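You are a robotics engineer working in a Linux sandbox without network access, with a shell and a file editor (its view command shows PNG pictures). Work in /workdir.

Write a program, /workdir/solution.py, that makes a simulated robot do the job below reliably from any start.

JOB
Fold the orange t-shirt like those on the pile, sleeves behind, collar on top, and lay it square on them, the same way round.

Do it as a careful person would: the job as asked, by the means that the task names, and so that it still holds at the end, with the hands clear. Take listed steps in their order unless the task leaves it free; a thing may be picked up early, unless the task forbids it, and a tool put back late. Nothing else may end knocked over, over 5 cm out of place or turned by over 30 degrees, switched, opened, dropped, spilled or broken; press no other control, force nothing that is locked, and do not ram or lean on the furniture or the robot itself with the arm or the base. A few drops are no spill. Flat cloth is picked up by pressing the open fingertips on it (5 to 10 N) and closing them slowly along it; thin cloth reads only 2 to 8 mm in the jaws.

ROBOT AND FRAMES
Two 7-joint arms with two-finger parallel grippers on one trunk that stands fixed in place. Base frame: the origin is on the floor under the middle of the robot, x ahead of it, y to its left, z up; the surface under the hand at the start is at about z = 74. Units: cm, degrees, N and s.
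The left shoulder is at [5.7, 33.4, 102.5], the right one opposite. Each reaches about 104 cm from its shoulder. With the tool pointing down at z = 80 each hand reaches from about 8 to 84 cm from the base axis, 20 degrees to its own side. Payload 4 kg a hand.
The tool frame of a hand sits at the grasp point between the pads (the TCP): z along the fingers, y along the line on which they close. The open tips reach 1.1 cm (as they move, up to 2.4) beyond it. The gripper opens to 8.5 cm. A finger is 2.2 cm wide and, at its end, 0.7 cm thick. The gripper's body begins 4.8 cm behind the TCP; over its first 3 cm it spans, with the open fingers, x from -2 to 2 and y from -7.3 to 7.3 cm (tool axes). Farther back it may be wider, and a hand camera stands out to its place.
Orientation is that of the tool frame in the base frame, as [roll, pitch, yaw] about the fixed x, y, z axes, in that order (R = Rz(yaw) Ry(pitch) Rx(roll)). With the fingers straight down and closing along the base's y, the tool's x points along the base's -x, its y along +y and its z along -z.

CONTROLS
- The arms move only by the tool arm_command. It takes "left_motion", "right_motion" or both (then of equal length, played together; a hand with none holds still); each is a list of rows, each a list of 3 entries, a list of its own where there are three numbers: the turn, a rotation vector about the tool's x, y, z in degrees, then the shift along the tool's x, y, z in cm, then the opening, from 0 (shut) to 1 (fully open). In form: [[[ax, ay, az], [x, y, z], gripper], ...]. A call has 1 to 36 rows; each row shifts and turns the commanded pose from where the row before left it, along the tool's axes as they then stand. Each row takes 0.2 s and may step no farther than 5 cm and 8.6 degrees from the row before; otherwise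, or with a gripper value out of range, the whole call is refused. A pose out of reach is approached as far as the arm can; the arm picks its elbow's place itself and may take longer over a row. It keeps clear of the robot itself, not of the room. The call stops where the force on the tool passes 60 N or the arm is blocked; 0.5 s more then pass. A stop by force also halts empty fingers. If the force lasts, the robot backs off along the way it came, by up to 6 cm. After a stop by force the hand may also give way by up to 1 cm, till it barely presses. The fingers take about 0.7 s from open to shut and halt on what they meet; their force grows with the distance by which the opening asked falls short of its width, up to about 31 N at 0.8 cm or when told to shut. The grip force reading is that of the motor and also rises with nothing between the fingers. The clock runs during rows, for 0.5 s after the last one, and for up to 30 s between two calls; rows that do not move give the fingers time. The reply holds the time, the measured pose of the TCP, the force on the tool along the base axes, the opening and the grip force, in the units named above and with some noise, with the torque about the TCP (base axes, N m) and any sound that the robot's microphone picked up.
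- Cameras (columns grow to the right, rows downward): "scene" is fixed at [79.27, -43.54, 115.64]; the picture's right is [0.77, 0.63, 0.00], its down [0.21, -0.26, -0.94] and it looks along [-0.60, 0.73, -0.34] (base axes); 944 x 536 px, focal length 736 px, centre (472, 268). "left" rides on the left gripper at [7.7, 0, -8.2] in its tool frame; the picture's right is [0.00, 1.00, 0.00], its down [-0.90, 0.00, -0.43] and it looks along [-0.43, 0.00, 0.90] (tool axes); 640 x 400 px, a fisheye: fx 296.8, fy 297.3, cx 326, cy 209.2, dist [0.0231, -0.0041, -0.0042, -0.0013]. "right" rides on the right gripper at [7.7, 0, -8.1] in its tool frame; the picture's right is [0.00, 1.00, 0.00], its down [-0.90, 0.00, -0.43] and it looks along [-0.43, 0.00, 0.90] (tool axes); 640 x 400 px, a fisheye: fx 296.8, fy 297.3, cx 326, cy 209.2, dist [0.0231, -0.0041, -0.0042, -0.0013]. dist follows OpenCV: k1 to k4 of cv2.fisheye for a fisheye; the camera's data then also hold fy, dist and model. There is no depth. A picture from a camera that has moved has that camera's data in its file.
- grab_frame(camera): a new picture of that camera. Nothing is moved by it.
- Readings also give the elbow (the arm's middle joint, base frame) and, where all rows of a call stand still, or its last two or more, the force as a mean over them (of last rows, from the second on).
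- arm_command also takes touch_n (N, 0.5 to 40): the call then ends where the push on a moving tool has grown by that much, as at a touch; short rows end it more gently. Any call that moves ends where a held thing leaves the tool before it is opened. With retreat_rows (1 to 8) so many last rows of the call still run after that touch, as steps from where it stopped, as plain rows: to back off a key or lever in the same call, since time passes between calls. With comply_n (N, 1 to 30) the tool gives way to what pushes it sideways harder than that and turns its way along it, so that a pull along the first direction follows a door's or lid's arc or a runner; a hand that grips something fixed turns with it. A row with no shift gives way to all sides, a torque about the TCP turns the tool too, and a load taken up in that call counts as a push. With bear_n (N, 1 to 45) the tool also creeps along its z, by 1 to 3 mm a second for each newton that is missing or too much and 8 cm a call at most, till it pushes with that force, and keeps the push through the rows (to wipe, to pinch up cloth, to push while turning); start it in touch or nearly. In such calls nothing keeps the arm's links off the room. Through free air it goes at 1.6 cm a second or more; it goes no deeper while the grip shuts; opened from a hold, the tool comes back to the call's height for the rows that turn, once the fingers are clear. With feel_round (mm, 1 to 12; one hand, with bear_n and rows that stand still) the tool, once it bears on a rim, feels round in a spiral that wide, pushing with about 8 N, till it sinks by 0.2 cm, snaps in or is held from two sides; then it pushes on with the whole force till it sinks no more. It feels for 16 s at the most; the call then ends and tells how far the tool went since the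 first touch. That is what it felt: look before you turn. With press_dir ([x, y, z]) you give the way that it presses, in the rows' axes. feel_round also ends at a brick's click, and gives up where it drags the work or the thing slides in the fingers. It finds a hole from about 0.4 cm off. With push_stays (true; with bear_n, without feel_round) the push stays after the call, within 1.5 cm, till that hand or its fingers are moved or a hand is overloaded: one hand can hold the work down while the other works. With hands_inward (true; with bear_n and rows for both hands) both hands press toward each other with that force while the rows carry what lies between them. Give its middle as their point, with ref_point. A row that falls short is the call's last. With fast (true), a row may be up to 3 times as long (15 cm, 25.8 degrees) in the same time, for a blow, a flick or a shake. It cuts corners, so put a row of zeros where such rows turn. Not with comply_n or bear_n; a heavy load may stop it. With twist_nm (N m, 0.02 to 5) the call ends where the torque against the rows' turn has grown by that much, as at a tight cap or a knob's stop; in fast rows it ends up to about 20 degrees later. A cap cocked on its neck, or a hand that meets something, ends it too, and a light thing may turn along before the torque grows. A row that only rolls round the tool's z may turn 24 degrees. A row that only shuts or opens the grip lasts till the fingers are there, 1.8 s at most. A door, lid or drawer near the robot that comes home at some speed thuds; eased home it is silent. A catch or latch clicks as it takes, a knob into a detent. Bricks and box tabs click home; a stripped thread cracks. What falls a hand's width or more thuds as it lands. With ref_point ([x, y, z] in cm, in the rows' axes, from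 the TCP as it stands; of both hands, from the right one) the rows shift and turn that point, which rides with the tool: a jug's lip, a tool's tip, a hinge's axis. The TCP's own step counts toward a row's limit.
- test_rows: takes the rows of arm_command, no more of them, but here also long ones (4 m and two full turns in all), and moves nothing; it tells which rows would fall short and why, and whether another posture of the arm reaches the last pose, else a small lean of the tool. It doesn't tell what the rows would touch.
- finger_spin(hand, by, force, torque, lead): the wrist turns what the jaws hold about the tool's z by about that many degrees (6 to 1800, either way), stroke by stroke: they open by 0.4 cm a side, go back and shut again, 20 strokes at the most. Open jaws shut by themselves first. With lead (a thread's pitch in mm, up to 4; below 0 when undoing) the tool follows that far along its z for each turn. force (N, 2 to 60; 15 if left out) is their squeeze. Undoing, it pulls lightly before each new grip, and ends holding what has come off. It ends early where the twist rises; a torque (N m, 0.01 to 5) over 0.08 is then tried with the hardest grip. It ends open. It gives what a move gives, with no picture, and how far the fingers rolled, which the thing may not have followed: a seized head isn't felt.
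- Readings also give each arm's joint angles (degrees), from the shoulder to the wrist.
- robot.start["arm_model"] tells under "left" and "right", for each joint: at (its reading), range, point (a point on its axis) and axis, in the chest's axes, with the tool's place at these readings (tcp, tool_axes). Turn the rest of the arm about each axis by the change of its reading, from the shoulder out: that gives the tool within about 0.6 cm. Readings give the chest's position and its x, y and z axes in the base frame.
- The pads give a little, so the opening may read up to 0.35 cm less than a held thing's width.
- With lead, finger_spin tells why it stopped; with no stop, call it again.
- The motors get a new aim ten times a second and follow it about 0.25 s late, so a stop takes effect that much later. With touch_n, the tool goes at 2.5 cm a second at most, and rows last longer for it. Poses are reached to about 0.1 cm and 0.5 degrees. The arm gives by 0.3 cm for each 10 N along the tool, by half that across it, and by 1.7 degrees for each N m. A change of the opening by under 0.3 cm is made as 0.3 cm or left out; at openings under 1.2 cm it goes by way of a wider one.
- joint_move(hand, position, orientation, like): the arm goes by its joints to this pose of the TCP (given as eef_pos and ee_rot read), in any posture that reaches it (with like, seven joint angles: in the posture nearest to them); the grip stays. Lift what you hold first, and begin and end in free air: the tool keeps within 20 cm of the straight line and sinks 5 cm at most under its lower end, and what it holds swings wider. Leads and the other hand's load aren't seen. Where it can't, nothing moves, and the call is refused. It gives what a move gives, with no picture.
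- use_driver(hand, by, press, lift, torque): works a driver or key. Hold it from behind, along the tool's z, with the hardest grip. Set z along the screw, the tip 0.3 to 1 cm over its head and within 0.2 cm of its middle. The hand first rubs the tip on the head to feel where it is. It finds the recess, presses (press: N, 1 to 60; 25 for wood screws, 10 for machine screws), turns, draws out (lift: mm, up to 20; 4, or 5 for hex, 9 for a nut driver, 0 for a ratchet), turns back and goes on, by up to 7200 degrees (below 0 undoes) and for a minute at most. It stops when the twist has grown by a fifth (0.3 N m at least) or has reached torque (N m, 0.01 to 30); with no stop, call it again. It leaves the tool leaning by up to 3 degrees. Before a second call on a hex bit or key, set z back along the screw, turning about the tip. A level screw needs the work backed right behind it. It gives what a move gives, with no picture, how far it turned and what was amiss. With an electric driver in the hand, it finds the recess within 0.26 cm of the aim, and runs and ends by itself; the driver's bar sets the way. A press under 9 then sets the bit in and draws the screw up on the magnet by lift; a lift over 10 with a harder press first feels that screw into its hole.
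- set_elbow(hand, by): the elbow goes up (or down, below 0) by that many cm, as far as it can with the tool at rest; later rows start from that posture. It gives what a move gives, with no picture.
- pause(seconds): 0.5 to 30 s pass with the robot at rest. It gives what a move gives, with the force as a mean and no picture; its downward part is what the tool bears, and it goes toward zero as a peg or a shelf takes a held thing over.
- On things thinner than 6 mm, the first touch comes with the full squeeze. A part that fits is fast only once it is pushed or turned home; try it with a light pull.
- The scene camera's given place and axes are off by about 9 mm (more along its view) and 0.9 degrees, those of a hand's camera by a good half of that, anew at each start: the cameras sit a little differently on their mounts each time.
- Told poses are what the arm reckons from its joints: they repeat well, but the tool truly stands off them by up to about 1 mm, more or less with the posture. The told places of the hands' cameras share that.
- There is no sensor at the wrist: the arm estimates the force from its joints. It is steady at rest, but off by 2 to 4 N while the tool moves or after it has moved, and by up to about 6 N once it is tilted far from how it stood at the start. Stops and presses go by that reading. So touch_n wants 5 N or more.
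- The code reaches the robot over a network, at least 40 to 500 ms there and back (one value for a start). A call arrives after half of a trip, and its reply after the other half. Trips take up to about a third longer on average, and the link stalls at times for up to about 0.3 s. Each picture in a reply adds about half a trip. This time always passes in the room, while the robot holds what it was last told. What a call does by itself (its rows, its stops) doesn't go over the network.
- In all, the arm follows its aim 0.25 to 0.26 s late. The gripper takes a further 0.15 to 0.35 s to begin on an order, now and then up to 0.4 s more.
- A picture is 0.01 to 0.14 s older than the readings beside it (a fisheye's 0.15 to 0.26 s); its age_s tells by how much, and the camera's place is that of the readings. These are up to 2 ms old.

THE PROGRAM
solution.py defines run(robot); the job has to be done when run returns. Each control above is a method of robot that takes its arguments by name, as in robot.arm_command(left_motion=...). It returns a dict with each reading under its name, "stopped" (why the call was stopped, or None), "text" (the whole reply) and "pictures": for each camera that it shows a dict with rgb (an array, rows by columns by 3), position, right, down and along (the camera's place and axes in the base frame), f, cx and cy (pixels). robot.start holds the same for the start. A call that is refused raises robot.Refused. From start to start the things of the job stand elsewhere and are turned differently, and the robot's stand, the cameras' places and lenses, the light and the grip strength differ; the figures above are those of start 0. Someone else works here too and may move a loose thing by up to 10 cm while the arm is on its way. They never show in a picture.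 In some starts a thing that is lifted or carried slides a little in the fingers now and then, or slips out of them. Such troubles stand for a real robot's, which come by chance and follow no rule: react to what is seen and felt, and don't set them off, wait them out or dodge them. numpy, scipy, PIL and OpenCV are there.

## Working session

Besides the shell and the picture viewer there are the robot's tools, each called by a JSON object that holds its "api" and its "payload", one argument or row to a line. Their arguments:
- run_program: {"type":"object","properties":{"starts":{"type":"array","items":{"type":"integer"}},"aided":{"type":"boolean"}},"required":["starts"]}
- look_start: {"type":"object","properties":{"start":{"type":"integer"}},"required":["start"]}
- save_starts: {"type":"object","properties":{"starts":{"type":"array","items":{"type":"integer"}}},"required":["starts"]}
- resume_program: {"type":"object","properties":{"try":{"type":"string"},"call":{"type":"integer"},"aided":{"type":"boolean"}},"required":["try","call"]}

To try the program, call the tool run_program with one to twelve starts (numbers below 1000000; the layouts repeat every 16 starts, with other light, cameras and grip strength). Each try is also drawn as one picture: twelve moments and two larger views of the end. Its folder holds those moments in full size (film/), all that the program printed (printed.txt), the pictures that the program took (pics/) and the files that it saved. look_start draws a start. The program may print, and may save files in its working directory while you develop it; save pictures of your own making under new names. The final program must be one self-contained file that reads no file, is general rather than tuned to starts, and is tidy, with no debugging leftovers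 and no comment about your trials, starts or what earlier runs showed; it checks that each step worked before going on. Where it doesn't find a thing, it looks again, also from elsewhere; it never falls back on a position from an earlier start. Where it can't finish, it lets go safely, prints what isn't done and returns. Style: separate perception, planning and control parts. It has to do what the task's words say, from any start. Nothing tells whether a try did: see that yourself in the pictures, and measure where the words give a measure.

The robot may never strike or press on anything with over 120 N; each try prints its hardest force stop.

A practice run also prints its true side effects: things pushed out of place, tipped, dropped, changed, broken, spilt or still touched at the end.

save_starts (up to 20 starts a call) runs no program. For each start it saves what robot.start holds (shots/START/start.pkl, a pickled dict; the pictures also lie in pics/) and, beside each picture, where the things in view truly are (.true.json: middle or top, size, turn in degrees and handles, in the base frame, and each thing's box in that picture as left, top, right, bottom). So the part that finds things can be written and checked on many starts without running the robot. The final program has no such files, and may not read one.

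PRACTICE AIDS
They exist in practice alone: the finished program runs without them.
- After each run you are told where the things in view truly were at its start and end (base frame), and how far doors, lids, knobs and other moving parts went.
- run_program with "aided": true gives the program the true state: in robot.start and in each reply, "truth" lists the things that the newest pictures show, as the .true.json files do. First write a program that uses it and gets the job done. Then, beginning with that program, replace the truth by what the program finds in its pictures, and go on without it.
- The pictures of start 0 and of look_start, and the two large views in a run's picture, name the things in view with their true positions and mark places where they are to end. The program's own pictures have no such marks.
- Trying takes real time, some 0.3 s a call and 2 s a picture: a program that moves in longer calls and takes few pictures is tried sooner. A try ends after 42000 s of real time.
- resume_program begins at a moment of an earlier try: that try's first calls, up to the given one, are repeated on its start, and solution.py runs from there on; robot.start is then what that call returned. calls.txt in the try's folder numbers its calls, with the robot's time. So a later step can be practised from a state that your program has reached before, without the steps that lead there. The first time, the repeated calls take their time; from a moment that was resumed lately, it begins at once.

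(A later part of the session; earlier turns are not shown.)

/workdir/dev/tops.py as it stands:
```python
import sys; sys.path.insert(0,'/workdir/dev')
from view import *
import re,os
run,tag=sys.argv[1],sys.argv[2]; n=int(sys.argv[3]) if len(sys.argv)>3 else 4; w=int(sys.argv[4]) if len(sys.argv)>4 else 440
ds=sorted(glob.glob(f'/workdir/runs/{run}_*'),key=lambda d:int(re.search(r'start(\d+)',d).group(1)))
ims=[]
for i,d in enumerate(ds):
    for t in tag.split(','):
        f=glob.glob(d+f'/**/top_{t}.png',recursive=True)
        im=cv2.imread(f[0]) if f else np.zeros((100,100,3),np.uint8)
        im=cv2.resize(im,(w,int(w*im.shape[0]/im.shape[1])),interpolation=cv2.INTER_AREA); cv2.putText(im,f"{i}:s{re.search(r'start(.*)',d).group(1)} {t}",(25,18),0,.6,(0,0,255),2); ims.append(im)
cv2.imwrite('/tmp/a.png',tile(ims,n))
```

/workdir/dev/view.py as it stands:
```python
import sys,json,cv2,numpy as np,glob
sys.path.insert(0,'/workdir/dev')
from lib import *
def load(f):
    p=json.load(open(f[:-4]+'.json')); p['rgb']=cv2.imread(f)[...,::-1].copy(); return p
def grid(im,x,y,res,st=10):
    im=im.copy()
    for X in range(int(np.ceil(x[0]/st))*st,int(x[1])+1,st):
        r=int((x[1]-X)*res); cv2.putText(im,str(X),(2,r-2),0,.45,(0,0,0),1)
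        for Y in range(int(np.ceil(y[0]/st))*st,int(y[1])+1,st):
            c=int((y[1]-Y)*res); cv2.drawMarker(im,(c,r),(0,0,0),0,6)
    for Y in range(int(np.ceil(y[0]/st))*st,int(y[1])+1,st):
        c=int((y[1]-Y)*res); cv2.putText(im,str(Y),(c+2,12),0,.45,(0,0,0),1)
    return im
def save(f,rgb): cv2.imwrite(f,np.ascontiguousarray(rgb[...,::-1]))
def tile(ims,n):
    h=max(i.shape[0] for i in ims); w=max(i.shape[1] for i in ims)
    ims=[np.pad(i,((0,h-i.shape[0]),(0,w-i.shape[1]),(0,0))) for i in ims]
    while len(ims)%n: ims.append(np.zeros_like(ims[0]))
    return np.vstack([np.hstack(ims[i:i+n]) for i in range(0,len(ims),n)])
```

```bash
cd /workdir; python3 dev/tops.py 008 b 4 480; cp /tmp/a.png /tmp/b008.png; for s in 0 1 5 8; do echo == $s; cat runs/008_start$s/log.txt; done
```

```text
== 0
V 0 6 0 0
shut heap t=10.8 l:[47.64, 9.4, 77.52] Fz0.4 w0.25 g30.9 r:[47.97, -20.07, 76.67] Fz4.6 w0.19 g30.8 
lift TRUTH [40.4, 1.4, 75.7] [[43.0, 2.9, 74.9], [48.4, 11.9, 82.5], [49.6, -20.1, 78.9], [49.9, 8.0, 74.8]] neck [52.2, 4.4, 74.2] open 0.43 top 83.3 real 113
hang t=16.5 l:[15.14, 11.77, 123.2] Fz-1.0 w0.25 g30.8 r:[20.54, -19.19, 126.61] Fz-1.0 w0.19 g31.1 
hang TRUTH [17.9, -5.6, 102.5] [[12.7, 14.4, 89.9], [14.8, 14.3, 121.1], [20.7, -20.4, 124.0], [18.9, -11.0, 76.2]] neck [21.6, -23.9, 98.5] open 0.12 top 125.1 real 215
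a TRUTH [44.7, -0.2, 74.5] [[32.3, 20.2, 74.7], [51.4, 22.6, 75.3], [43.4, -11.8, 74.6], [22.6, -10.8, 74.2]] neck [47.2, -19.7, 74.2] open 0.75 top 76.9 real 402
shut near t=33.4 l:[32.99, 18.17, 76.67] Fz2.1 w0.19 g30.5 r:[23.14, -10.03, 76.63] Fz7.1 w0.25 g30.6 
b TRUTH [46.8, -0.4, 74.7] [[43.5, 20.4, 76.7], [51.4, 22.2, 75.2], [41.9, -11.8, 74.5], [52.1, -10.2, 76.4]] neck [45.5, -20.0, 74.2] open 0.54 top 77.4 real 579
NOTE 44.2 ['left hand out of reach, approached as far as the arm can: row 4 (row 4: joint 1 at its end (1 is at the shoulder); short by 2.5 cm and 0.0 degrees)']
OFF left [40.3, 3.5, 105.2, 270.1, 0.1, -0.1, 0.7] [32.7, -7.8, 100.0, 270.0, 0.0, 0.0, 0.5] None ['left hand out of reach, approached as far as the arm can: row 4 (row 4: joint 1 at its end (1 is at the shoulder); short by 2.5 cm and 0.0 degrees)']
OFF right [53.6, -22.1, 104.1, -269.8, -0.0, -0.0, 0.7] [58.4, -28.2, 100.0, -270.0, 0.0, 0.0, 0.5] None ['left hand out of reach, approached as far as the arm can: row 4 (row 4: joint 1 at its end (1 is at the shoulder); short by 2.5 cm and 0.0 degrees)']
NOTE 54.3 ['left hand out of reach, approached as far as the arm can: row 1 (row 1: joint 1 at its end (1 is at the shoulder); short by 4.2 cm and 1.0 degrees)']
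OFF left [40.4, 3.4, 105.0, -0.9, 0.2, -0.1, 0.5] [38.1, -18.3, 74.2, -1.0, 6.0, -0.1, 0.0] None ['left hand out of reach, approached as far as the arm can: row 1 (row 1: joint 1 at its end (1 is at the shoulder); short by 4.2 cm and 1.0 degrees)']
OFF right [53.5, -21.6, 101.0, -181.1, -0.7, 0.0, 0.5] [52.9, -18.5, 74.2, -181.0, -6.0, 0.1, 0.0] None ['left hand out of reach, approached as far as the arm can: row 1 (row 1: joint 1 at its end (1 is at the shoulder); short by 4.2 cm and 1.0 degrees)']
shut shoulders t=54.3 l:[40.35, 3.43, 107.4] Fz-0.6 w4.25 g0.1 r:[53.49, -21.64, 103.37] Fz-0.2 w4.25 g0.0 
NOTE 56.0 ['left hand out of reach, approached as far as the arm can: row 1 (row 1: joint 1 at its end (1 is at the shoulder); short by 3.3 cm and 1.0 degrees)']
OFF left [40.4, 3.2, 104.9, -0.9, 0.4, -0.3, 0.0] [38.8, 19.7, 75.8, -1.0, 6.0, -0.1, 0.0] None ['left hand out of reach, approached as far as the arm can: row 1 (row 1: joint 1 at its end (1 is at the shoulder); short by 3.3 cm and 1.0 degrees)']
OFF right [53.4, -21.3, 98.6, -181.1, -1.2, 0.0, 0.0] [53.6, 19.4, 75.8, -181.0, -2.0, 0.0, 0.0] None ['left hand out of reach, approached as far as the arm can: row 1 (row 1: joint 1 at its end (1 is at the shoulder); short by 3.3 cm and 1.0 degrees)']
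over t=56.0 l:[40.38, 3.25, 107.3] Fz0.6 w0.0 g24.2 r:[53.49, -21.3, 100.98] Fz-0.2 w0.0 g25.1 
c TRUTH [46.8, -0.4, 74.7] [[43.5, 20.4, 76.7], [51.4, 22.2, 75.2], [41.9, -11.8, 74.5], [52.1, -10.2, 76.4]] neck [45.5, -20.0, 74.2] open 0.54 top 77.4 real 602
shut package t=86.2 l:[36.72, -23.41, 76.6] Fz0.3 w0.0 g23.3 r:[54.19, -23.54, 76.44] Fz0.4 w0.0 g24.1 
pile [70.8 -4.6] 11.0
NOTE 88.4 ['left hand out of reach, approached as far as the arm can: row 3 (row 3: joint 4 at its end (1 is at the shoulder); short by 0.8 cm and 1.0 degrees)']
OFF left [37.2, -25.6, 81.5, 269.1, 0.4, 12.0, 0.0] [54.4, 0.6, 99.0, 191.0, 29.4, 5.7, 0.0] None ['left hand out of reach, approached as far as the arm can: row 3 (row 3: joint 4 at its end (1 is at the shoulder); short by 0.8 cm and 1.0 degrees)']
OFF right [53.5, -26.3, 82.0, -90.9, 0.0, 13.1, 0.0] [57.5, -15.5, 99.0, -169.0, 29.4, 5.7, 0.0] None ['left hand out of reach, approached as far as the arm can: row 3 (row 3: joint 4 at its end (1 is at the shoulder); short by 0.8 cm and 1.0 degrees)']
carry t=88.4 l:[37.2, -26.11, 83.86] Fz-0.4 w0.0 g22.6 r:[53.54, -26.81, 84.36] Fz0.1 w0.0 g25.3 
carry TRUTH [46.8, -0.4, 74.7] [[43.5, 20.4, 76.7], [51.4, 22.2, 75.2], [41.9, -11.8, 74.5], [52.1, -10.2, 76.4]] neck [45.5, -20.0, 74.2] open 0.54 top 77.4 real 614
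placed t=95.8 l:[74.77, 4.58, 81.86] Fz-0.5 w0.0 g22.6 r:[78.03, -11.61, 81.94] Fz0.4 w0.0 g25.0 
end TRUTH [46.8, -0.4, 74.7] [[43.5, 20.4, 76.7], [51.4, 22.2, 75.2], [41.9, -11.8, 74.5], [52.1, -10.2, 76.4]] neck [45.5, -20.0, 74.2] open 0.54 top 77.4 real 626
== 1
V 1 9 0 0
shut heap t=11.0 l:[49.26, 2.37, 77.48] Fz0.5 w0.24 g31.4 r:[44.18, -26.62, 76.67] Fz6.5 w0.2 g31.9 
lift TRUTH [40.5, -4.3, 75.7] [[43.3, -3.2, 74.9], [50.7, 4.2, 82.3], [45.8, -27.0, 79.0], [51.0, 0.6, 74.8]] neck [52.6, -3.4, 74.2] open 0.43 top 83.3 real 117
hang t=16.2 l:[15.02, 11.75, 123.17] Fz-1.0 w0.24 g31.5 r:[20.53, -19.15, 126.55] Fz-1.0 w0.2 g32.0 
hang TRUTH [17.4, -5.7, 102.5] [[12.6, 15.9, 90.1], [14.7, 14.1, 121.0], [20.7, -20.6, 124.0], [17.6, -10.5, 76.4]] neck [22.1, -23.8, 98.5] open 0.13 top 125.1 real 202
a TRUTH [44.4, -0.4, 74.4] [[30.9, 21.8, 74.2], [51.7, 22.4, 75.9], [43.6, -11.7, 74.6], [22.3, -11.8, 74.1]] neck [47.2, -20.1, 74.2] open 0.79 top 76.7 real 351
shut near t=32.0 l:[31.58, 19.85, 76.68] Fz2.5 w0.2 g32.1 r:[22.84, -11.03, 76.6] Fz6.0 w0.24 g31.4 
b TRUTH [46.5, -0.4, 74.7] [[43.7, 21.5, 75.2], [50.7, 22.4, 75.9], [42.3, -11.5, 74.5], [51.5, -11.9, 75.7]] neck [45.8, -20.0, 74.2] open 0.53 top 76.4 real 539
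NOTE 43.9 ['left hand out of reach, approached as far as the arm can: row 4 (row 4: joint 1 at its end (1 is at the shoulder); short by 2.6 cm and 0.0 degrees)']
OFF left [40.4, 3.6, 105.3, 270.4, -0.1, -0.0, 0.7] [33.0, -7.7, 100.0, 270.0, 0.0, 0.0, 0.5] None ['left hand out of reach, approached as far as the arm can: row 4 (row 4: joint 1 at its end (1 is at the shoulder); short by 2.6 cm and 0.0 degrees)']
OFF right [53.6, -22.2, 104.3, -270.0, -0.2, -0.0, 0.7] [58.6, -28.3, 100.0, -270.0, 0.0, 0.0, 0.5] None ['left hand out of reach, approached as far as the arm can: row 4 (row 4: joint 1 at its end (1 is at the shoulder); short by 2.6 cm and 0.0 degrees)']
NOTE 53.5 ['left hand out of reach, approached as far as the arm can: row 1 (row 1: joint 1 at its end (1 is at the shoulder); short by 3.9 cm and 1.0 degrees)']
OFF left [40.4, 3.3, 104.8, -1.5, 0.1, -0.2, 0.5] [38.4, -18.3, 74.2, -1.2, 6.0, -0.1, 0.0] None ['left hand out of reach, approached as far as the arm can: row 1 (row 1: joint 1 at its end (1 is at the shoulder); short by 3.9 cm and 1.0 degrees)']
OFF right [53.6, -21.6, 100.9, -181.0, -0.5, -0.1, 0.5] [53.2, -18.5, 74.2, -181.2, -6.0, 0.1, 0.0] None ['left hand out of reach, approached as far as the arm can: row 1 (row 1: joint 1 at its end (1 is at the shoulder); short by 3.9 cm and 1.0 degrees)']
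shut shoulders t=53.5 l:[40.42, 3.33, 107.18] Fz0.7 w4.28 g0.0 r:[53.66, -21.62, 103.32] Fz0.7 w4.23 g0.0 
NOTE 54.9 ['left hand out of reach, approached as far as the arm can: row 1 (row 1: joint 1 at its end (1 is at the shoulder); short by 3.2 cm and 1.0 degrees)']
OFF left [40.4, 3.2, 104.6, -1.1, 0.4, -0.6, 0.0] [39.2, 20.8, 75.8, -1.2, 6.0, -0.1, 0.0] None ['left hand out of reach, approached as far as the arm can: row 1 (row 1: joint 1 at its end (1 is at the shoulder); short by 3.2 cm and 1.0 degrees)']
OFF right [53.6, -21.3, 98.6, -181.1, -1.1, -0.1, 0.0] [54.0, 20.5, 75.8, -181.2, 0.5, -0.0, 0.0] None ['left hand out of reach, approached as far as the arm can: row 1 (row 1: joint 1 at its end (1 is at the shoulder); short by 3.2 cm and 1.0 degrees)']
over t=54.9 l:[40.43, 3.19, 107.0] Fz0.1 w0.0 g25.7 r:[53.66, -21.29, 101.02] Fz-0.1 w0.0 g26.3 
c TRUTH [46.5, -0.4, 74.7] [[43.7, 21.5, 75.2], [50.7, 22.4, 75.9], [42.3, -11.5, 74.5], [51.5, -11.9, 75.7]] neck [45.8, -20.0, 74.2] open 0.53 top 76.4 real 562
shut package t=83.2 l:[36.98, -23.26, 76.6] Fz0.1 w0.0 g24.1 r:[54.4, -23.55, 76.45] Fz-0.3 w0.0 g24.7 
pile [72.  -5.2] -16.0
NOTE 85.2 ['left hand out of reach, approached as far as the arm can: row 3 (row 3: joint 4 at its end (1 is at the shoulder); short by 0.9 cm and 1.0 degrees)']
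OFF left [37.5, -25.5, 81.3, 268.9, 0.2, 12.2, 0.0] [59.7, 6.8, 99.0, 164.0, 28.8, -8.3, 0.0] None ['left hand out of reach, approached as far as the arm can: row 3 (row 3: joint 4 at its end (1 is at the shoulder); short by 0.9 cm and 1.0 degrees)']
OFF right [53.8, -26.2, 82.0, -91.3, 0.4, 13.3, 0.0] [55.2, -8.9, 99.0, -196.0, 28.8, -8.3, 0.0] None ['left hand out of reach, approached as far as the arm can: row 3 (row 3: joint 4 at its end (1 is at the shoulder); short by 0.9 cm and 1.0 degrees)']
carry t=85.2 l:[37.45, -26.01, 83.67] Fz0.6 w0.0 g24.3 r:[53.75, -26.77, 84.37] Fz0.8 w0.0 g24.3 
carry TRUTH [46.5, -0.4, 74.7] [[43.7, 21.5, 75.2], [50.7, 22.4, 75.9], [42.3, -11.5, 74.5], [51.5, -11.9, 75.7]] neck [45.8, -20.0, 74.2] open 0.53 top 76.4 real 573
placed t=92.6 l:[79.86, 1.09, 82.02] Fz-1.5 w0.0 g24.4 r:[75.24, -14.62, 81.79] Fz0.5 w0.0 g23.9 
end TRUTH [46.5, -0.4, 74.7] [[43.7, 21.5, 75.2], [50.7, 22.4, 75.9], [42.3, -11.5, 74.5], [51.5, -11.9, 75.7]] neck [45.8, -20.0, 74.2] open 0.53 top 76.4 real 585
== 5
V 5 9 0 1
shut heap t=7.5 l:[42.1, 16.09, 77.57] Fz-1.2 w0.25 g22.2 r:[41.53, -13.33, 76.64] Fz6.1 w0.2 g22.3 
lift TRUTH [34.5, 8.2, 75.6] [[37.1, 9.6, 75.0], [42.7, 18.4, 82.4], [43.2, -13.5, 78.9], [44.1, 14.6, 74.8]] neck [46.3, 10.9, 74.2] open 0.44 top 83.3 real 99
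hang t=15.3 l:[10.02, 16.71, 123.16] Fz-2.5 w0.25 g22.1 r:[15.6, -14.04, 126.58] Fz-1.2 w0.2 g21.7 
hang TRUTH [14.0, -0.1, 102.2] [[10.8, 23.3, 90.6], [9.6, 19.2, 121.1], [15.8, -15.4, 124.0], [17.6, -4.5, 76.0]] neck [17.0, -18.7, 98.1] open 0.14 top 125.2 real 255
a TRUTH [39.5, 4.7, 74.4] [[26.0, 26.8, 74.2], [46.0, 27.2, 75.8], [38.4, -6.5, 74.8], [17.6, -6.0, 74.1]] neck [42.0, -15.0, 74.2] open 0.78 top 76.1 real 406
NOTE 31.9 ['left hand out of reach, approached as far as the arm can: row 10 (row 10: joint 4, 7 at its end (1 is at the shoulder); short by 0.8 cm and 0.0 degrees)']
OFF left [26.6, 24.7, 76.9, 268.9, -0.4, 0.0, 0.4] [26.6, 24.8, 74.1, 269.0, 0.0, 0.0, 0.0] None ['left hand out of reach, approached as far as the arm can: row 10 (row 10: joint 4, 7 at its end (1 is at the shoulder); short by 0.8 cm and 0.0 degrees)']
OFF right [18.1, -5.2, 76.0, -271.1, -0.2, 0.1, 0.4] [18.1, -5.2, 74.1, -271.0, 0.0, 0.0, 0.0] None ['left hand out of reach, approached as far as the arm can: row 10 (row 10: joint 4, 7 at its end (1 is at the shoulder); short by 0.8 cm and 0.0 degrees)']
shut near t=31.9 l:[26.61, 24.74, 79.34] Fz-1.5 w3.36 g0.0 r:[18.13, -5.16, 78.39] Fz-0.3 w3.39 g0.0 
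b TRUTH [39.5, 4.7, 74.4] [[26.0, 26.8, 74.2], [46.0, 27.2, 75.8], [38.4, -6.5, 74.8], [17.6, -6.0, 74.1]] neck [42.0, -15.0, 74.2] open 0.78 top 76.1 real 421
shut shoulders t=57.3 l:[34.52, -13.24, 76.67] Fz4.6 w0.48 g21.8 r:[49.62, -13.41, 76.87] Fz5.3 w0.76 g3.0 
over t=61.5 l:[35.05, 25.62, 78.25] Fz-0.3 w0.48 g22.1 r:[49.71, 25.44, 78.42] Fz1.2 w0.31 g20.5 
NOTE 64.4 ['right hand out of reach, approached as far as the arm can: row 5 (row 5: joint 4 at its end (1 is at the shoulder); short by 3.1 cm and 0.0 degrees)']
OFF right [49.8, 27.5, 77.9, -180.9, 4.9, 0.1, 0.4] [50.1, 27.8, 80.8, -181.0, 4.5, -0.1, 0.4] None ['right hand out of reach, approached as far as the arm can: row 5 (row 5: joint 4 at its end (1 is at the shoulder); short by 3.1 cm and 0.0 degrees)']
c TRUTH [40.7, 17.3, 74.9] [[26.2, 26.2, 74.2], [46.2, 26.4, 75.0], [46.1, 22.0, 74.9], [37.5, 12.4, 75.7]] neck [42.6, 29.5, 74.2] open 0.37 top 77.1 real 685
NOTE 87.1 ['right hand out of reach, approached as far as the arm can: row 8 (row 8: joint 4 at its end (1 is at the shoulder); short by 3.2 cm and 0.0 degrees)']
OFF right [50.0, 23.0, 94.8, -90.8, 0.2, 4.8, 0.6] [50.9, 26.0, 94.0, -91.0, 0.1, 5.0, 0.6] None ['right hand out of reach, approached as far as the arm can: row 8 (row 8: joint 4 at its end (1 is at the shoulder); short by 3.2 cm and 0.0 degrees)']
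shut package t=91.4 l:[34.72, 26.4, 76.8] Fz3.4 w0.64 g17.2 r:[50.71, 26.04, 77.18] Fz7.9 w0.48 g21.9 
pile [71.  -0.3] 22.0
carry t=96.0 l:[52.97, 1.04, 101.23] Fz-3.4 w0.64 g16.3 r:[58.87, -13.9, 101.22] Fz0.5 w0.48 g21.9 
carry TRUTH [53.9, -6.2, 91.9] [[58.6, 1.4, 94.5], [59.2, -9.3, 98.7], [57.0, -10.3, 95.2], [49.7, -5.1, 89.0]] neck [59.3, -4.8, 100.3] open 0.16 top 102.0 real 799
placed t=99.8 l:[73.33, 9.18, 82.2] Fz-2.4 w0.64 g16.6 r:[79.29, -5.66, 82.05] Fz1.4 w0.48 g21.5 
end TRUTH [69.7, 0.1, 78.7] [[74.3, 12.2, 74.2], [80.0, -1.4, 79.1], [75.8, -3.0, 79.0], [64.1, 0.8, 79.7]] neck [81.0, 3.5, 78.3] open 0.34 top 81.8 real 876
== 8
V 8 6 0 2
shut heap t=9.5 l:[42.87, 13.01, 77.58] Fz0.1 w0.24 g34.6 r:[40.74, -16.39, 76.67] Fz3.9 w0.24 g34.4 
lift TRUTH [34.9, 5.6, 75.6] [[37.6, 6.9, 74.9], [44.3, 14.9, 82.3], [42.3, -16.6, 79.1], [44.9, 11.5, 74.8]] neck [46.9, 7.6, 74.2] open 0.43 top 83.2 real 155
hang t=18.4 l:[10.03, 11.68, 123.12] Fz0.5 w0.24 g35.0 r:[15.5, -19.13, 126.57] Fz-0.6 w0.24 g35.1 
hang TRUTH [12.0, -5.9, 102.5] [[6.2, 14.7, 90.2], [9.7, 14.0, 121.1], [15.7, -20.4, 124.2], [11.6, -11.6, 76.2]] neck [15.9, -24.3, 98.7] open 0.13 top 125.4 real 344
a TRUTH [40.3, -0.6, 74.5] [[28.3, 20.6, 74.8], [46.4, 22.2, 75.7], [38.8, -11.4, 75.1], [18.3, -11.7, 74.1]] neck [43.1, -20.1, 74.2] open 0.75 top 76.8 real 533
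shut near t=34.4 l:[28.92, 18.5, 76.67] Fz1.3 w0.24 g34.9 r:[18.81, -10.95, 76.65] Fz2.9 w0.19 g34.5 
b TRUTH [42.2, -0.8, 74.7] [[38.9, 20.5, 75.2], [46.3, 21.8, 75.7], [37.2, -11.6, 75.0], [46.5, -10.8, 76.3]] neck [41.3, -20.4, 74.2] open 0.53 top 76.9 real 641
shut shoulders t=59.6 l:[33.71, -18.96, 76.82] Fz4.4 w0.31 g34.5 r:[48.9, -18.67, 76.85] Fz6.2 w0.6 g6.2 
over t=63.9 l:[33.43, 19.39, 78.18] Fz1.3 w0.29 g34.5 r:[48.63, 19.59, 78.28] Fz3.4 w0.36 g35.1 
c TRUTH [41.5, 12.1, 75.3] [[37.8, 20.5, 75.0], [45.7, 21.1, 74.9], [37.6, 15.4, 76.8], [33.4, 8.8, 75.7]] neck [40.8, 23.6, 74.2] open 0.27 top 77.7 real 867
NOTE 88.5 ['right hand out of reach, approached as far as the arm can: row 8 (row 8: joint 4 at its end (1 is at the shoulder); short by 2.9 cm and 1.0 degrees)']
OFF right [48.8, 17.6, 94.8, -89.8, -9.1, 2.0, 0.5] [49.6, 20.2, 94.0, -89.7, -10.0, 2.0, 0.4] None ['right hand out of reach, approached as far as the arm can: row 8 (row 8: joint 4 at its end (1 is at the shoulder); short by 2.9 cm and 1.0 degrees)']
shut package t=92.8 l:[31.84, 20.0, 76.98] Fz3.5 w0.19 g35.1 r:[49.75, 20.21, 77.19] Fz6.2 w0.53 g34.5 
pile [68.3 -3.5] 3.0
carry t=98.4 l:[51.55, 3.72, 101.18] Fz1.2 w0.17 g34.9 r:[52.42, -12.53, 101.19] Fz-1.2 w0.48 g34.3 
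carry TRUTH [51.9, -5.5, 91.2] [[54.5, -0.6, 98.9], [55.5, -9.6, 98.1], [51.5, -1.6, 93.0], [50.7, 2.4, 87.2]] neck [56.8, -4.6, 100.2] open 0.12 top 102.1 real 969
placed t=102.5 l:[73.57, 4.85, 81.98] Fz0.6 w0.17 g34.5 r:[74.37, -11.47, 82.07] Fz-0.1 w0.48 g35.1 
end TRUTH [67.9, -4.8, 79.4] [[76.1, 0.6, 79.1], [76.9, -8.1, 79.0], [70.1, -1.0, 80.4], [63.1, 3.4, 79.8]] neck [79.3, -3.5, 78.3] open 0.29 top 81.8 real 1036
```

View /tmp/b008.png

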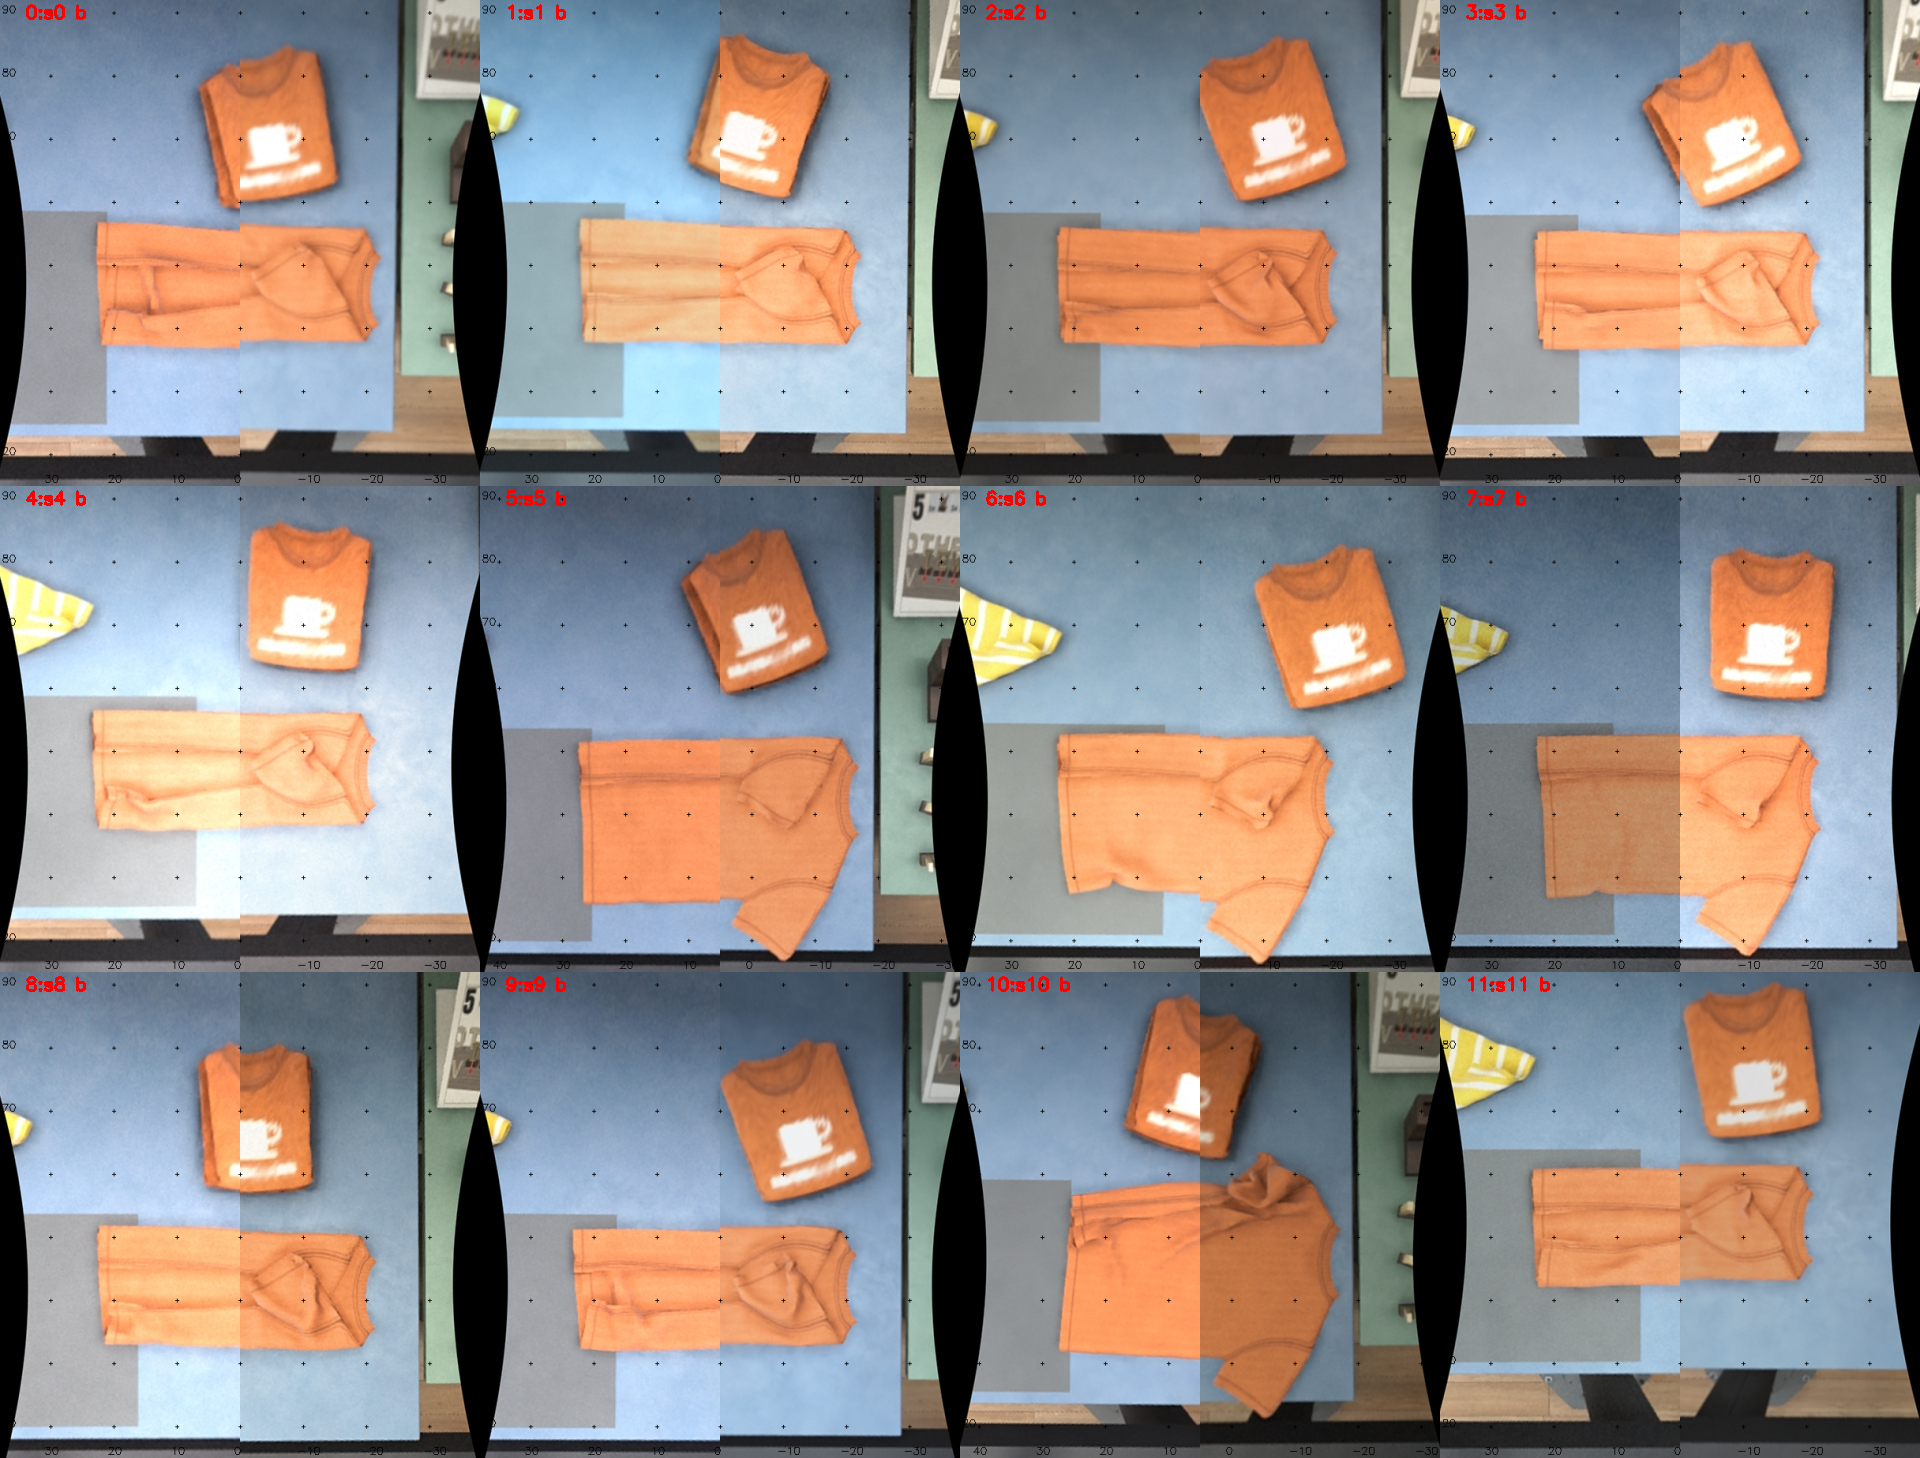

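```bash
cd /workdir; cat dev/tops.py dev/mk.py dev/fake.py dev/sheet.py; for s in 2 3 4 6 7 9 10 11; do echo == $s; grep -h -E "NOTE|shut|V " runs/008_start$s/log.txt | cut -c1-220; done
```

```text
import sys; sys.path.insert(0,'/workdir/dev')
from view import *
import re,os
run,tag=sys.argv[1],sys.argv[2]; n=int(sys.argv[3]) if len(sys.argv)>3 else 4; w=int(sys.argv[4]) if len(sys.argv)>4 else 440
ds=sorted(glob.glob(f'/workdir/runs/{run}_*'),key=lambda d:int(re.search(r'start(\d+)',d).group(1)))
ims=[]
for i,d in enumerate(ds):
    for t in tag.split(','):
        f=glob.glob(d+f'/**/top_{t}.png',recursive=True)
        im=cv2.imread(f[0]) if f else np.zeros((100,100,3),np.uint8)
        im=cv2.resize(im,(w,int(w*im.shape[0]/im.shape[1])),interpolation=cv2.INTER_AREA); cv2.putText(im,f"{i}:s{re.search(r'start(.*)',d).group(1)} {t}",(25,18),0,.6,(0,0,255),2); ims.append(im)
cv2.imwrite('/tmp/a.png',tile(ims,n))
"""mk.py exp.py start start ... : builds solution.py with a table from scene f to the index of the start"""
import sys,pickle
st=[int(a) for a in sys.argv[2:]]
T={}
for i,s in enumerate(st):
    P=pickle.load(open(f'/workdir/shots/{s}/start.pkl','rb'))['pictures']; k=str([float(v) for c in ('scene','left') for v in P[c]['position']]); assert k not in T,(k,s); T[k]=i
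open('/workdir/solution.py','w').write(open('/workdir/dev/lib2.py').read()+f'\nTABLE={T}\n'+open(sys.argv[1]).read())
"""dry run of solution.py against a kinematic stand-in: catches exceptions and row limit errors"""
import sys,pickle,json,numpy as np,os,importlib.util
from scipy.spatial.transform import Rotation as Rot
class Refused(Exception): pass
class Fake:
    Refused=Refused
    def __init__(s,n):
        s.start=pickle.load(open(f'/workdir/shots/{n}/start.pkl','rb')); s.cur=dict(s.start); s.t=0
        th=[]
        for c in ('scene','left','right'): th+=json.load(open(f'/workdir/shots/{n}/pics/000_{c}.true.json'))['things']
        s.start['truth']=s.cur['truth']=th
    def arm_command(s,**k):
        for h in ('left','right'):
            rows=k.get(h+'_motion')
            if not rows: continue
            assert len(rows)<=36
            P=np.array(s.cur[h+'_eef_pos']); R=Rot.from_euler('xyz',s.cur[h+'_ee_rot'],degrees=True).as_matrix()
            for rv,sh,g in rows:
                m=3 if k.get('fast') else 1
                assert np.linalg.norm(sh)<=5*m,sh; assert 0<=g<=1
                assert np.linalg.norm(rv)<=8.6*m or (rv[0]==rv[1]==0 and not any(sh) and abs(rv[2])<=24),rv
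                P=P+R@sh; R=R@Rot.from_rotvec(rv,degrees=True).as_matrix()
            s.cur[h+'_eef_pos']=P.round(2).tolist(); s.cur[h+'_ee_rot']=Rot.from_matrix(R).as_euler('xyz',degrees=True).round(2).tolist(); s.cur[h+'_width']=max(.3,8.5*g); n=len(rows)
        s.t+=.2*n+.7; s.cur['t']=round(s.t,1); return dict(s.cur)
    def grab_frame(s,camera): return dict(s.cur)
    def pause(s,seconds): return dict(s.cur)
sp=importlib.util.spec_from_file_location('sol','/workdir/solution.py'); m=importlib.util.module_from_spec(sp); sp.loader.exec_module(m)
os.makedirs('/tmp/fake',exist_ok=True); os.chdir('/tmp/fake')
for n in sys.argv[1:]: m.run(Fake(int(n)))
import sys; sys.path.insert(0,'/workdir/dev')
from view import *
d=glob.glob(f'/workdir/runs/{sys.argv[1]}*')[0]
pat=sys.argv[2] if len(sys.argv)>2 else ''
n=int(sys.argv[3]) if len(sys.argv)>3 else 3
w=int(sys.argv[4]) if len(sys.argv)>4 else 560
import re,os
fs=[f for f in sorted(glob.glob(d+'/pics/*.png')) if '000_' not in f and re.search(pat,os.path.basename(f))]
ims=[]
for f in fs:
    im=cv2.resize(cv2.imread(f),(w,int(w*.6)),interpolation=cv2.INTER_AREA); cv2.putText(im,os.path.basename(f)[:-4],(5,18),0,.6,(0,0,255),2); ims.append(im)
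cv2.imwrite('/tmp/a.png',tile(ims,n)); print(len(fs))
== 2
V 2 6 1 0
shut heap t=11.3 l:[46.77, 2.7, 77.49] Fz0.7 w0.25 g36.7 r:[44.32, -26.74, 76.68] Fz5.9 w0.2 g37.0 
shut near t=34.6 l:[33.43, 19.81, 76.65] Fz6.0 w0.28 g36.7 r:[23.39, -11.02, 76.64] Fz5.1 w0.2 g36.8 
NOTE 48.6 ['left hand out of reach, approached as far as the arm can: row 3 (row 3: joint 1 at its end (1 is at the shoulder); short by 3.9 cm and 0.0 degrees)']
NOTE 58.7 ['left hand out of reach, approached as far as the arm can: row 1 (row 1: joint 1 at its end (1 is at the shoulder); short by 4.2 cm and 1.0 degrees)']
shut shoulders t=58.7 l:[50.76, 7.54, 109.36] Fz0.1 w4.28 g0.2 r:[40.94, -20.05, 104.99] Fz0.3 w4.25 g0.1 
NOTE 60.4 ['left hand out of reach, approached as far as the arm can: row 1 (row 1: joint 1 at its end (1 is at the shoulder); short by 3.0 cm and 1.0 degrees)']
NOTE 84.8 ['left hand out of reach, approached as far as the arm can: row 6 (row 6: joint 1 at its end (1 is at the shoulder); short by 4.3 cm and 0.0 degrees)']
NOTE 87.1 ['left hand out of reach, approached as far as the arm can: row 1 (row 1: joint 1 at its end (1 is at the shoulder); short by 4.6 cm and 0.0 degrees)']
shut package t=87.1 l:[42.67, 3.74, 105.7] Fz-0.4 w3.8 g0.0 r:[51.18, -17.96, 98.82] Fz0.8 w3.85 g0.1 
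NOTE 88.6 ['left hand out of reach, approached as far as the arm can: row 1 (row 1: joint 1 at its end (1 is at the shoulder); short by 3.4 cm and 1.0 degrees)']
NOTE 90.7 ['left hand out of reach, approached as far as the arm can: row 1 (row 1: joint 1 at its end (1 is at the shoulder); short by 1.7 cm and 7.0 degrees)']
== 3
V 3 9 1 0
shut heap t=9.8 l:[50.81, 12.61, 77.54] Fz-0.3 w0.25 g36.1 r:[48.44, -16.71, 76.66] Fz6.2 w0.19 g35.6 
shut near t=30.7 l:[31.76, 19.44, 76.7] Fz0.8 w0.19 g35.7 r:[22.98, -11.0, 76.62] Fz7.7 w0.19 g36.1 
NOTE 41.2 ['left hand out of reach, approached as far as the arm can: row 3 (row 3: joint 1 at its end (1 is at the shoulder); short by 3.9 cm and 0.0 degrees)']
NOTE 49.9 ['left hand out of reach, approached as far as the arm can: row 1 (row 1: joint 1 at its end (1 is at the shoulder); short by 4.2 cm and 1.0 degrees)']
shut shoulders t=49.9 l:[50.66, 7.49, 109.41] Fz-1.0 w4.28 g0.0 r:[40.69, -19.94, 104.97] Fz0.2 w4.28 g0.0 
NOTE 51.4 ['left hand out of reach, approached as far as the arm can: row 1 (row 1: joint 1 at its end (1 is at the shoulder); short by 3.0 cm and 1.0 degrees)']
NOTE 72.8 ['left hand out of reach, approached as far as the arm can: row 6 (row 6: joint 1 at its end (1 is at the shoulder); short by 4.1 cm and 0.0 degrees)']
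NOTE 74.0 ['left hand out of reach, approached as far as the arm can: row 1 (row 1: joint 1 at its end (1 is at the shoulder); short by 4.6 cm and 0.0 degrees)']
shut package t=74.0 l:[42.37, 3.76, 105.63] Fz-0.3 w3.88 g0.1 r:[50.83, -17.96, 98.76] Fz-0.5 w3.88 g0.0 
NOTE 75.3 ['left hand out of reach, approached as far as the arm can: row 1 (row 1: joint 1 at its end (1 is at the shoulder); short by 3.4 cm and 1.0 degrees)']
NOTE 76.3 ['left hand out of reach, approached as far as the arm can: row 1 (row 1: joint 1 at its end (1 is at the shoulder); short by 1.6 cm and 6.0 degrees)']
== 4
V 4 6 0 1
shut heap t=10.0 l:[47.15, -4.26, 77.54] Fz1.0 w0.24 g23.9 r:[46.72, -33.77, 76.66] Fz3.4 w0.24 g24.0 
shut near t=33.3 l:[33.09, 18.31, 76.67] Fz1.6 w0.24 g24.4 r:[23.05, -10.11, 76.61] Fz5.0 w0.24 g23.9 
NOTE 46.7 ['left hand out of reach, approached as far as the arm can: row 4 (row 4: joint 1 at its end (1 is at the shoulder); short by 2.8 cm and 0.0 degrees)']
NOTE 58.5 ['left hand out of reach, approached as far as the arm can: row 1 (row 1: joint 1 at its end (1 is at the shoulder); short by 4.5 cm and 1.0 degrees)']
shut shoulders t=58.5 l:[40.97, 3.77, 107.85] Fz0.3 w4.28 g0.0 r:[54.1, -21.75, 103.36] Fz-1.5 w4.28 g0.2 
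NOTE 60.3 ['left hand out of reach, approached as far as the arm can: row 1 (row 1: joint 1 at its end (1 is at the shoulder); short by 2.5 cm and 0.0 degrees)']
shut package t=88.7 l:[38.09, -23.45, 76.53] Fz0.0 w0.0 g19.5 r:[54.58, -23.8, 76.5] Fz-0.6 w0.0 g19.3 
NOTE 91.1 ['left hand out of reach, approached as far as the arm can: row 3 (row 3: joint 4 at its end (1 is at the shoulder); short by 1.2 cm and 1.0 degrees)']
== 6
V 6 6 1 1
shut heap t=10.0 l:[43.74, -4.98, 77.61] Fz0.7 w0.25 g38.2 r:[43.73, -34.33, 76.65] Fz6.9 w0.22 g37.7 
NOTE 35.2 ['left hand out of reach, approached as far as the arm can: row 10 (row 10: joint 1, 7 at its end (1 is at the shoulder); short by 1.5 cm and 0.0 degrees)']
shut near t=35.2 l:[27.36, 18.7, 80.0] Fz-0.1 w3.46 g0.2 r:[18.63, -10.06, 78.44] Fz2.7 w3.46 g0.1 
NOTE 36.9 ['left hand out of reach, approached as far as the arm can: row 1 (row 1: joint 1, 7 at its end (1 is at the shoulder); short by 1.8 cm and 0.0 degrees)']
NOTE 44.9 ['left hand out of reach, approached as far as the arm can: row 3 (row 3: joint 1 at its end (1 is at the shoulder); short by 1.6 cm and 0.0 degrees)']
NOTE 54.2 ['left hand out of reach, approached as far as the arm can: row 1 (row 1: joint 1 at its end (1 is at the shoulder); short by 4.4 cm and 1.0 degrees)']
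shut shoulders t=54.2 l:[47.41, 5.73, 108.35] Fz0.7 w4.28 g0.0 r:[36.61, -19.53, 104.7] Fz1.9 w4.28 g0.2 
NOTE 56.0 ['left hand out of reach, approached as far as the arm can: row 1 (row 1: joint 1 at its end (1 is at the shoulder); short by 3.1 cm and 1.0 degrees)']
NOTE 81.5 ['left hand out of reach, approached as far as the arm can: row 6 (row 6: joint 1 at its end (1 is at the shoulder); short by 2.8 cm and 0.0 degrees)']
NOTE 83.2 ['left hand out of reach, approached as far as the arm can: row 1 (row 1: joint 1 at its end (1 is at the shoulder); short by 4.4 cm and 0.0 degrees)']
shut package t=83.2 l:[39.19, 2.93, 105.09] Fz0.1 w5.08 g0.1 r:[47.45, -17.34, 98.84] Fz1.6 w5.08 g0.1 
NOTE 85.1 ['left hand out of reach, approached as far as the arm can: row 1 (row 1: joint 1 at its end (1 is at the shoulder); short by 3.0 cm and 1.0 degrees)']
NOTE 87.5 ['left hand out of reach, approached as far as the arm can: row 1 (row 1: joint 1 at its end (1 is at the shoulder); short by 2.1 cm and 7.0 degrees)']
NOTE 92.3 ['left hand out of reach, approached as far as the arm can: row 5 (row 5: joint 1 at its end (1 is at the shoulder); short by 0.8 cm and 7.0 degrees)']
== 7
V 7 9 1 1
shut heap t=11.1 l:[45.05, -0.17, 77.54] Fz1.9 w0.25 g31.2 r:[41.42, -29.36, 76.67] Fz4.8 w0.19 g30.7 
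NOTE 36.1 ['left hand out of reach, approached as far as the arm can: row 10 (row 10: joint 1, 7 at its end (1 is at the shoulder); short by 1.7 cm and 0.0 degrees)']
shut near t=36.1 l:[26.58, 19.24, 80.23] Fz1.7 w3.41 g0.1 r:[18.44, -10.58, 78.48] Fz2.0 w3.41 g0.1 
NOTE 37.9 ['left hand out of reach, approached as far as the arm can: row 1 (row 1: joint 1, 7 at its end (1 is at the shoulder); short by 1.8 cm and 0.0 degrees)']
NOTE 46.4 ['left hand out of reach, approached as far as the arm can: row 3 (row 3: joint 1 at its end (1 is at the shoulder); short by 1.2 cm and 0.0 degrees)']
NOTE 57.1 ['left hand out of reach, approached as far as the arm can: row 1 (row 1: joint 1 at its end (1 is at the shoulder); short by 4.4 cm and 1.0 degrees)']
shut shoulders t=57.1 l:[47.42, 5.55, 108.31] Fz0.5 w4.25 g0.1 r:[36.49, -19.89, 104.6] Fz0.0 w4.25 g0.0 
NOTE 59.1 ['left hand out of reach, approached as far as the arm can: row 1 (row 1: joint 1 at its end (1 is at the shoulder); short by 2.4 cm and 1.0 degrees)']
NOTE 83.9 ['left hand out of reach, approached as far as the arm can: row 6 (row 6: joint 1 at its end (1 is at the shoulder); short by 2.8 cm and 0.0 degrees)']
NOTE 85.6 ['left hand out of reach, approached as far as the arm can: row 1 (row 1: joint 1 at its end (1 is at the shoulder); short by 4.5 cm and 0.0 degrees)']
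shut package t=85.6 l:[39.03, 2.79, 105.29] Fz1.2 w5.12 g0.0 r:[47.19, -17.58, 98.88] Fz3.4 w5.15 g0.1 
NOTE 87.5 ['left hand out of reach, approached as far as the arm can: row 1 (row 1: joint 1 at its end (1 is at the shoulder); short by 3.3 cm and 1.0 degrees)']
NOTE 90.2 ['left hand out of reach, approached as far as the arm can: row 1 (row 1: joint 1 at its end (1 is at the shoulder); short by 1.0 cm and 4.0 degrees)']
== 9
V 9 9 0 2
shut heap t=9.8 l:[42.59, 12.19, 77.53] Fz-0.5 w0.25 g36.4 r:[43.05, -17.23, 76.69] Fz5.5 w0.25 g36.7 
shut near t=37.4 l:[26.93, 18.39, 76.64] Fz2.9 w0.25 g36.7 r:[18.43, -10.61, 76.71] Fz0.1 w0.22 g36.8 
shut shoulders t=59.9 l:[34.05, -18.46, 76.88] Fz6.6 w0.43 g36.5 r:[49.26, -18.7, 76.91] Fz4.3 w0.58 g7.3 
NOTE 90.5 ['right hand out of reach, approached as far as the arm can: row 8 (row 8: joint 4 at its end (1 is at the shoulder); short by 2.8 cm and 1.0 degrees)']
shut package t=95.0 l:[33.84, 20.5, 76.99] Fz6.6 w0.4 g36.9 r:[51.65, 20.24, 77.17] Fz5.4 w0.4 g36.4 
== 10
V 10 6 1 2
shut heap t=11.2 l:[46.42, 14.73, 77.43] Fz0.0 w0.25 g30.9 r:[45.14, -14.66, 76.65] Fz4.6 w0.25 g30.2 
NOTE 22.8 ['right hand out of reach, approached as far as the arm can: row 18 (row 18: joint 1 at its end (1 is at the shoulder); short by 2.1 cm and 0.0 degrees)']
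NOTE 31.7 ['right hand out of reach, approached as far as the arm can: row 6 (row 6: joint 1, 7 at its end (1 is at the shoulder); short by 0.5 cm and 0.0 degrees)']
shut near t=31.7 l:[37.13, 23.18, 91.3] Fz-0.3 w5.12 g0.1 r:[30.56, -6.43, 91.57] Fz-3.6 w5.12 g0.0 
NOTE 33.4 ['right hand out of reach, approached as far as the arm can: row 1 (row 1: joint 1, 7 at its end (1 is at the shoulder); short by 2.4 cm and 0.0 degrees)']
shut shoulders t=50.4 l:[53.59, -14.33, 76.62] Fz5.1 w0.25 g30.9 r:[38.05, -13.01, 76.7] Fz3.9 w0.48 g9.2 
NOTE 53.6 ['right hand out of reach, approached as far as the arm can: row 6 (row 6: joint 1 at its end (1 is at the shoulder); short by 1.2 cm and 0.0 degrees)']
NOTE 55.7 ['right hand out of reach, approached as far as the arm can: row 1 (row 1: joint 1 at its end (1 is at the shoulder); short by 0.7 cm and 0.0 degrees)']
NOTE 57.4 ['right hand out of reach, approached as far as the arm can: row 1 (row 1: joint 1 at its end (1 is at the shoulder); short by 1.6 cm and 1.0 degrees)']
NOTE 71.0 ['right hand out of reach, approached as far as the arm can: row 2 (row 2: joint 1 at its end (1 is at the shoulder); short by 3.6 cm and 0.0 degrees)']
NOTE 79.8 ['right hand out of reach, approached as far as the arm can: row 7 (row 7: joint 1 at its end (1 is at the shoulder); short by 1.6 cm and 1.0 degrees)']
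shut package t=84.0 l:[38.56, -6.53, 76.84] Fz2.3 w0.59 g17.2 r:[56.81, -8.18, 76.84] Fz1.8 w0.39 g30.5 
NOTE 87.6 ['left hand out of reach, approached as far as the arm can: row 8 (row 8: joint 6 at its end (1 is at the shoulder); short by 2.7 cm and 3.0 degrees)']
NOTE 92.7 ['right hand out of reach, approached as far as the arm can: row 15 (row 15: joint 1 at its end (1 is at the shoulder); short by 1.3 cm and 5.0 degrees)']
NOTE 97.1 ['right hand out of reach, approached as far as the arm can: row 2 (row 2: joint 1 at its end (1 is at the shoulder); short by 2.0 cm and 2.0 degrees)']
== 11
V 11 9 1 2
shut heap t=8.5 l:[52.22, -2.9, 77.56] Fz0.6 w0.22 g32.2 r:[49.34, -32.16, 76.65] Fz4.2 w0.18 g32.8 
shut near t=27.8 l:[36.95, 19.54, 76.64] Fz2.9 w0.18 g32.8 r:[28.45, -10.52, 76.63] Fz4.6 w0.3 g32.4 
NOTE 38.6 ['left hand out of reach, approached as far as the arm can: row 5 (row 5: joint 4, 6 at its end (1 is at the shoulder); short by 2.0 cm and 0.0 degrees)']
shut shoulders t=53.5 l:[58.02, -18.36, 76.9] Fz4.3 w0.37 g32.6 r:[43.18, -18.07, 76.79] Fz6.0 w0.37 g33.3 
NOTE 78.7 ['right hand out of reach, approached as far as the arm can: row 8 (row 8: joint 4 at its end (1 is at the shoulder); short by 2.7 cm and 2.0 degrees)']
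shut package t=82.4 l:[42.34, 21.12, 77.07] Fz7.5 w0.15 g32.5 r:[60.46, 20.19, 77.19] Fz2.7 w0.33 g32.8 
```

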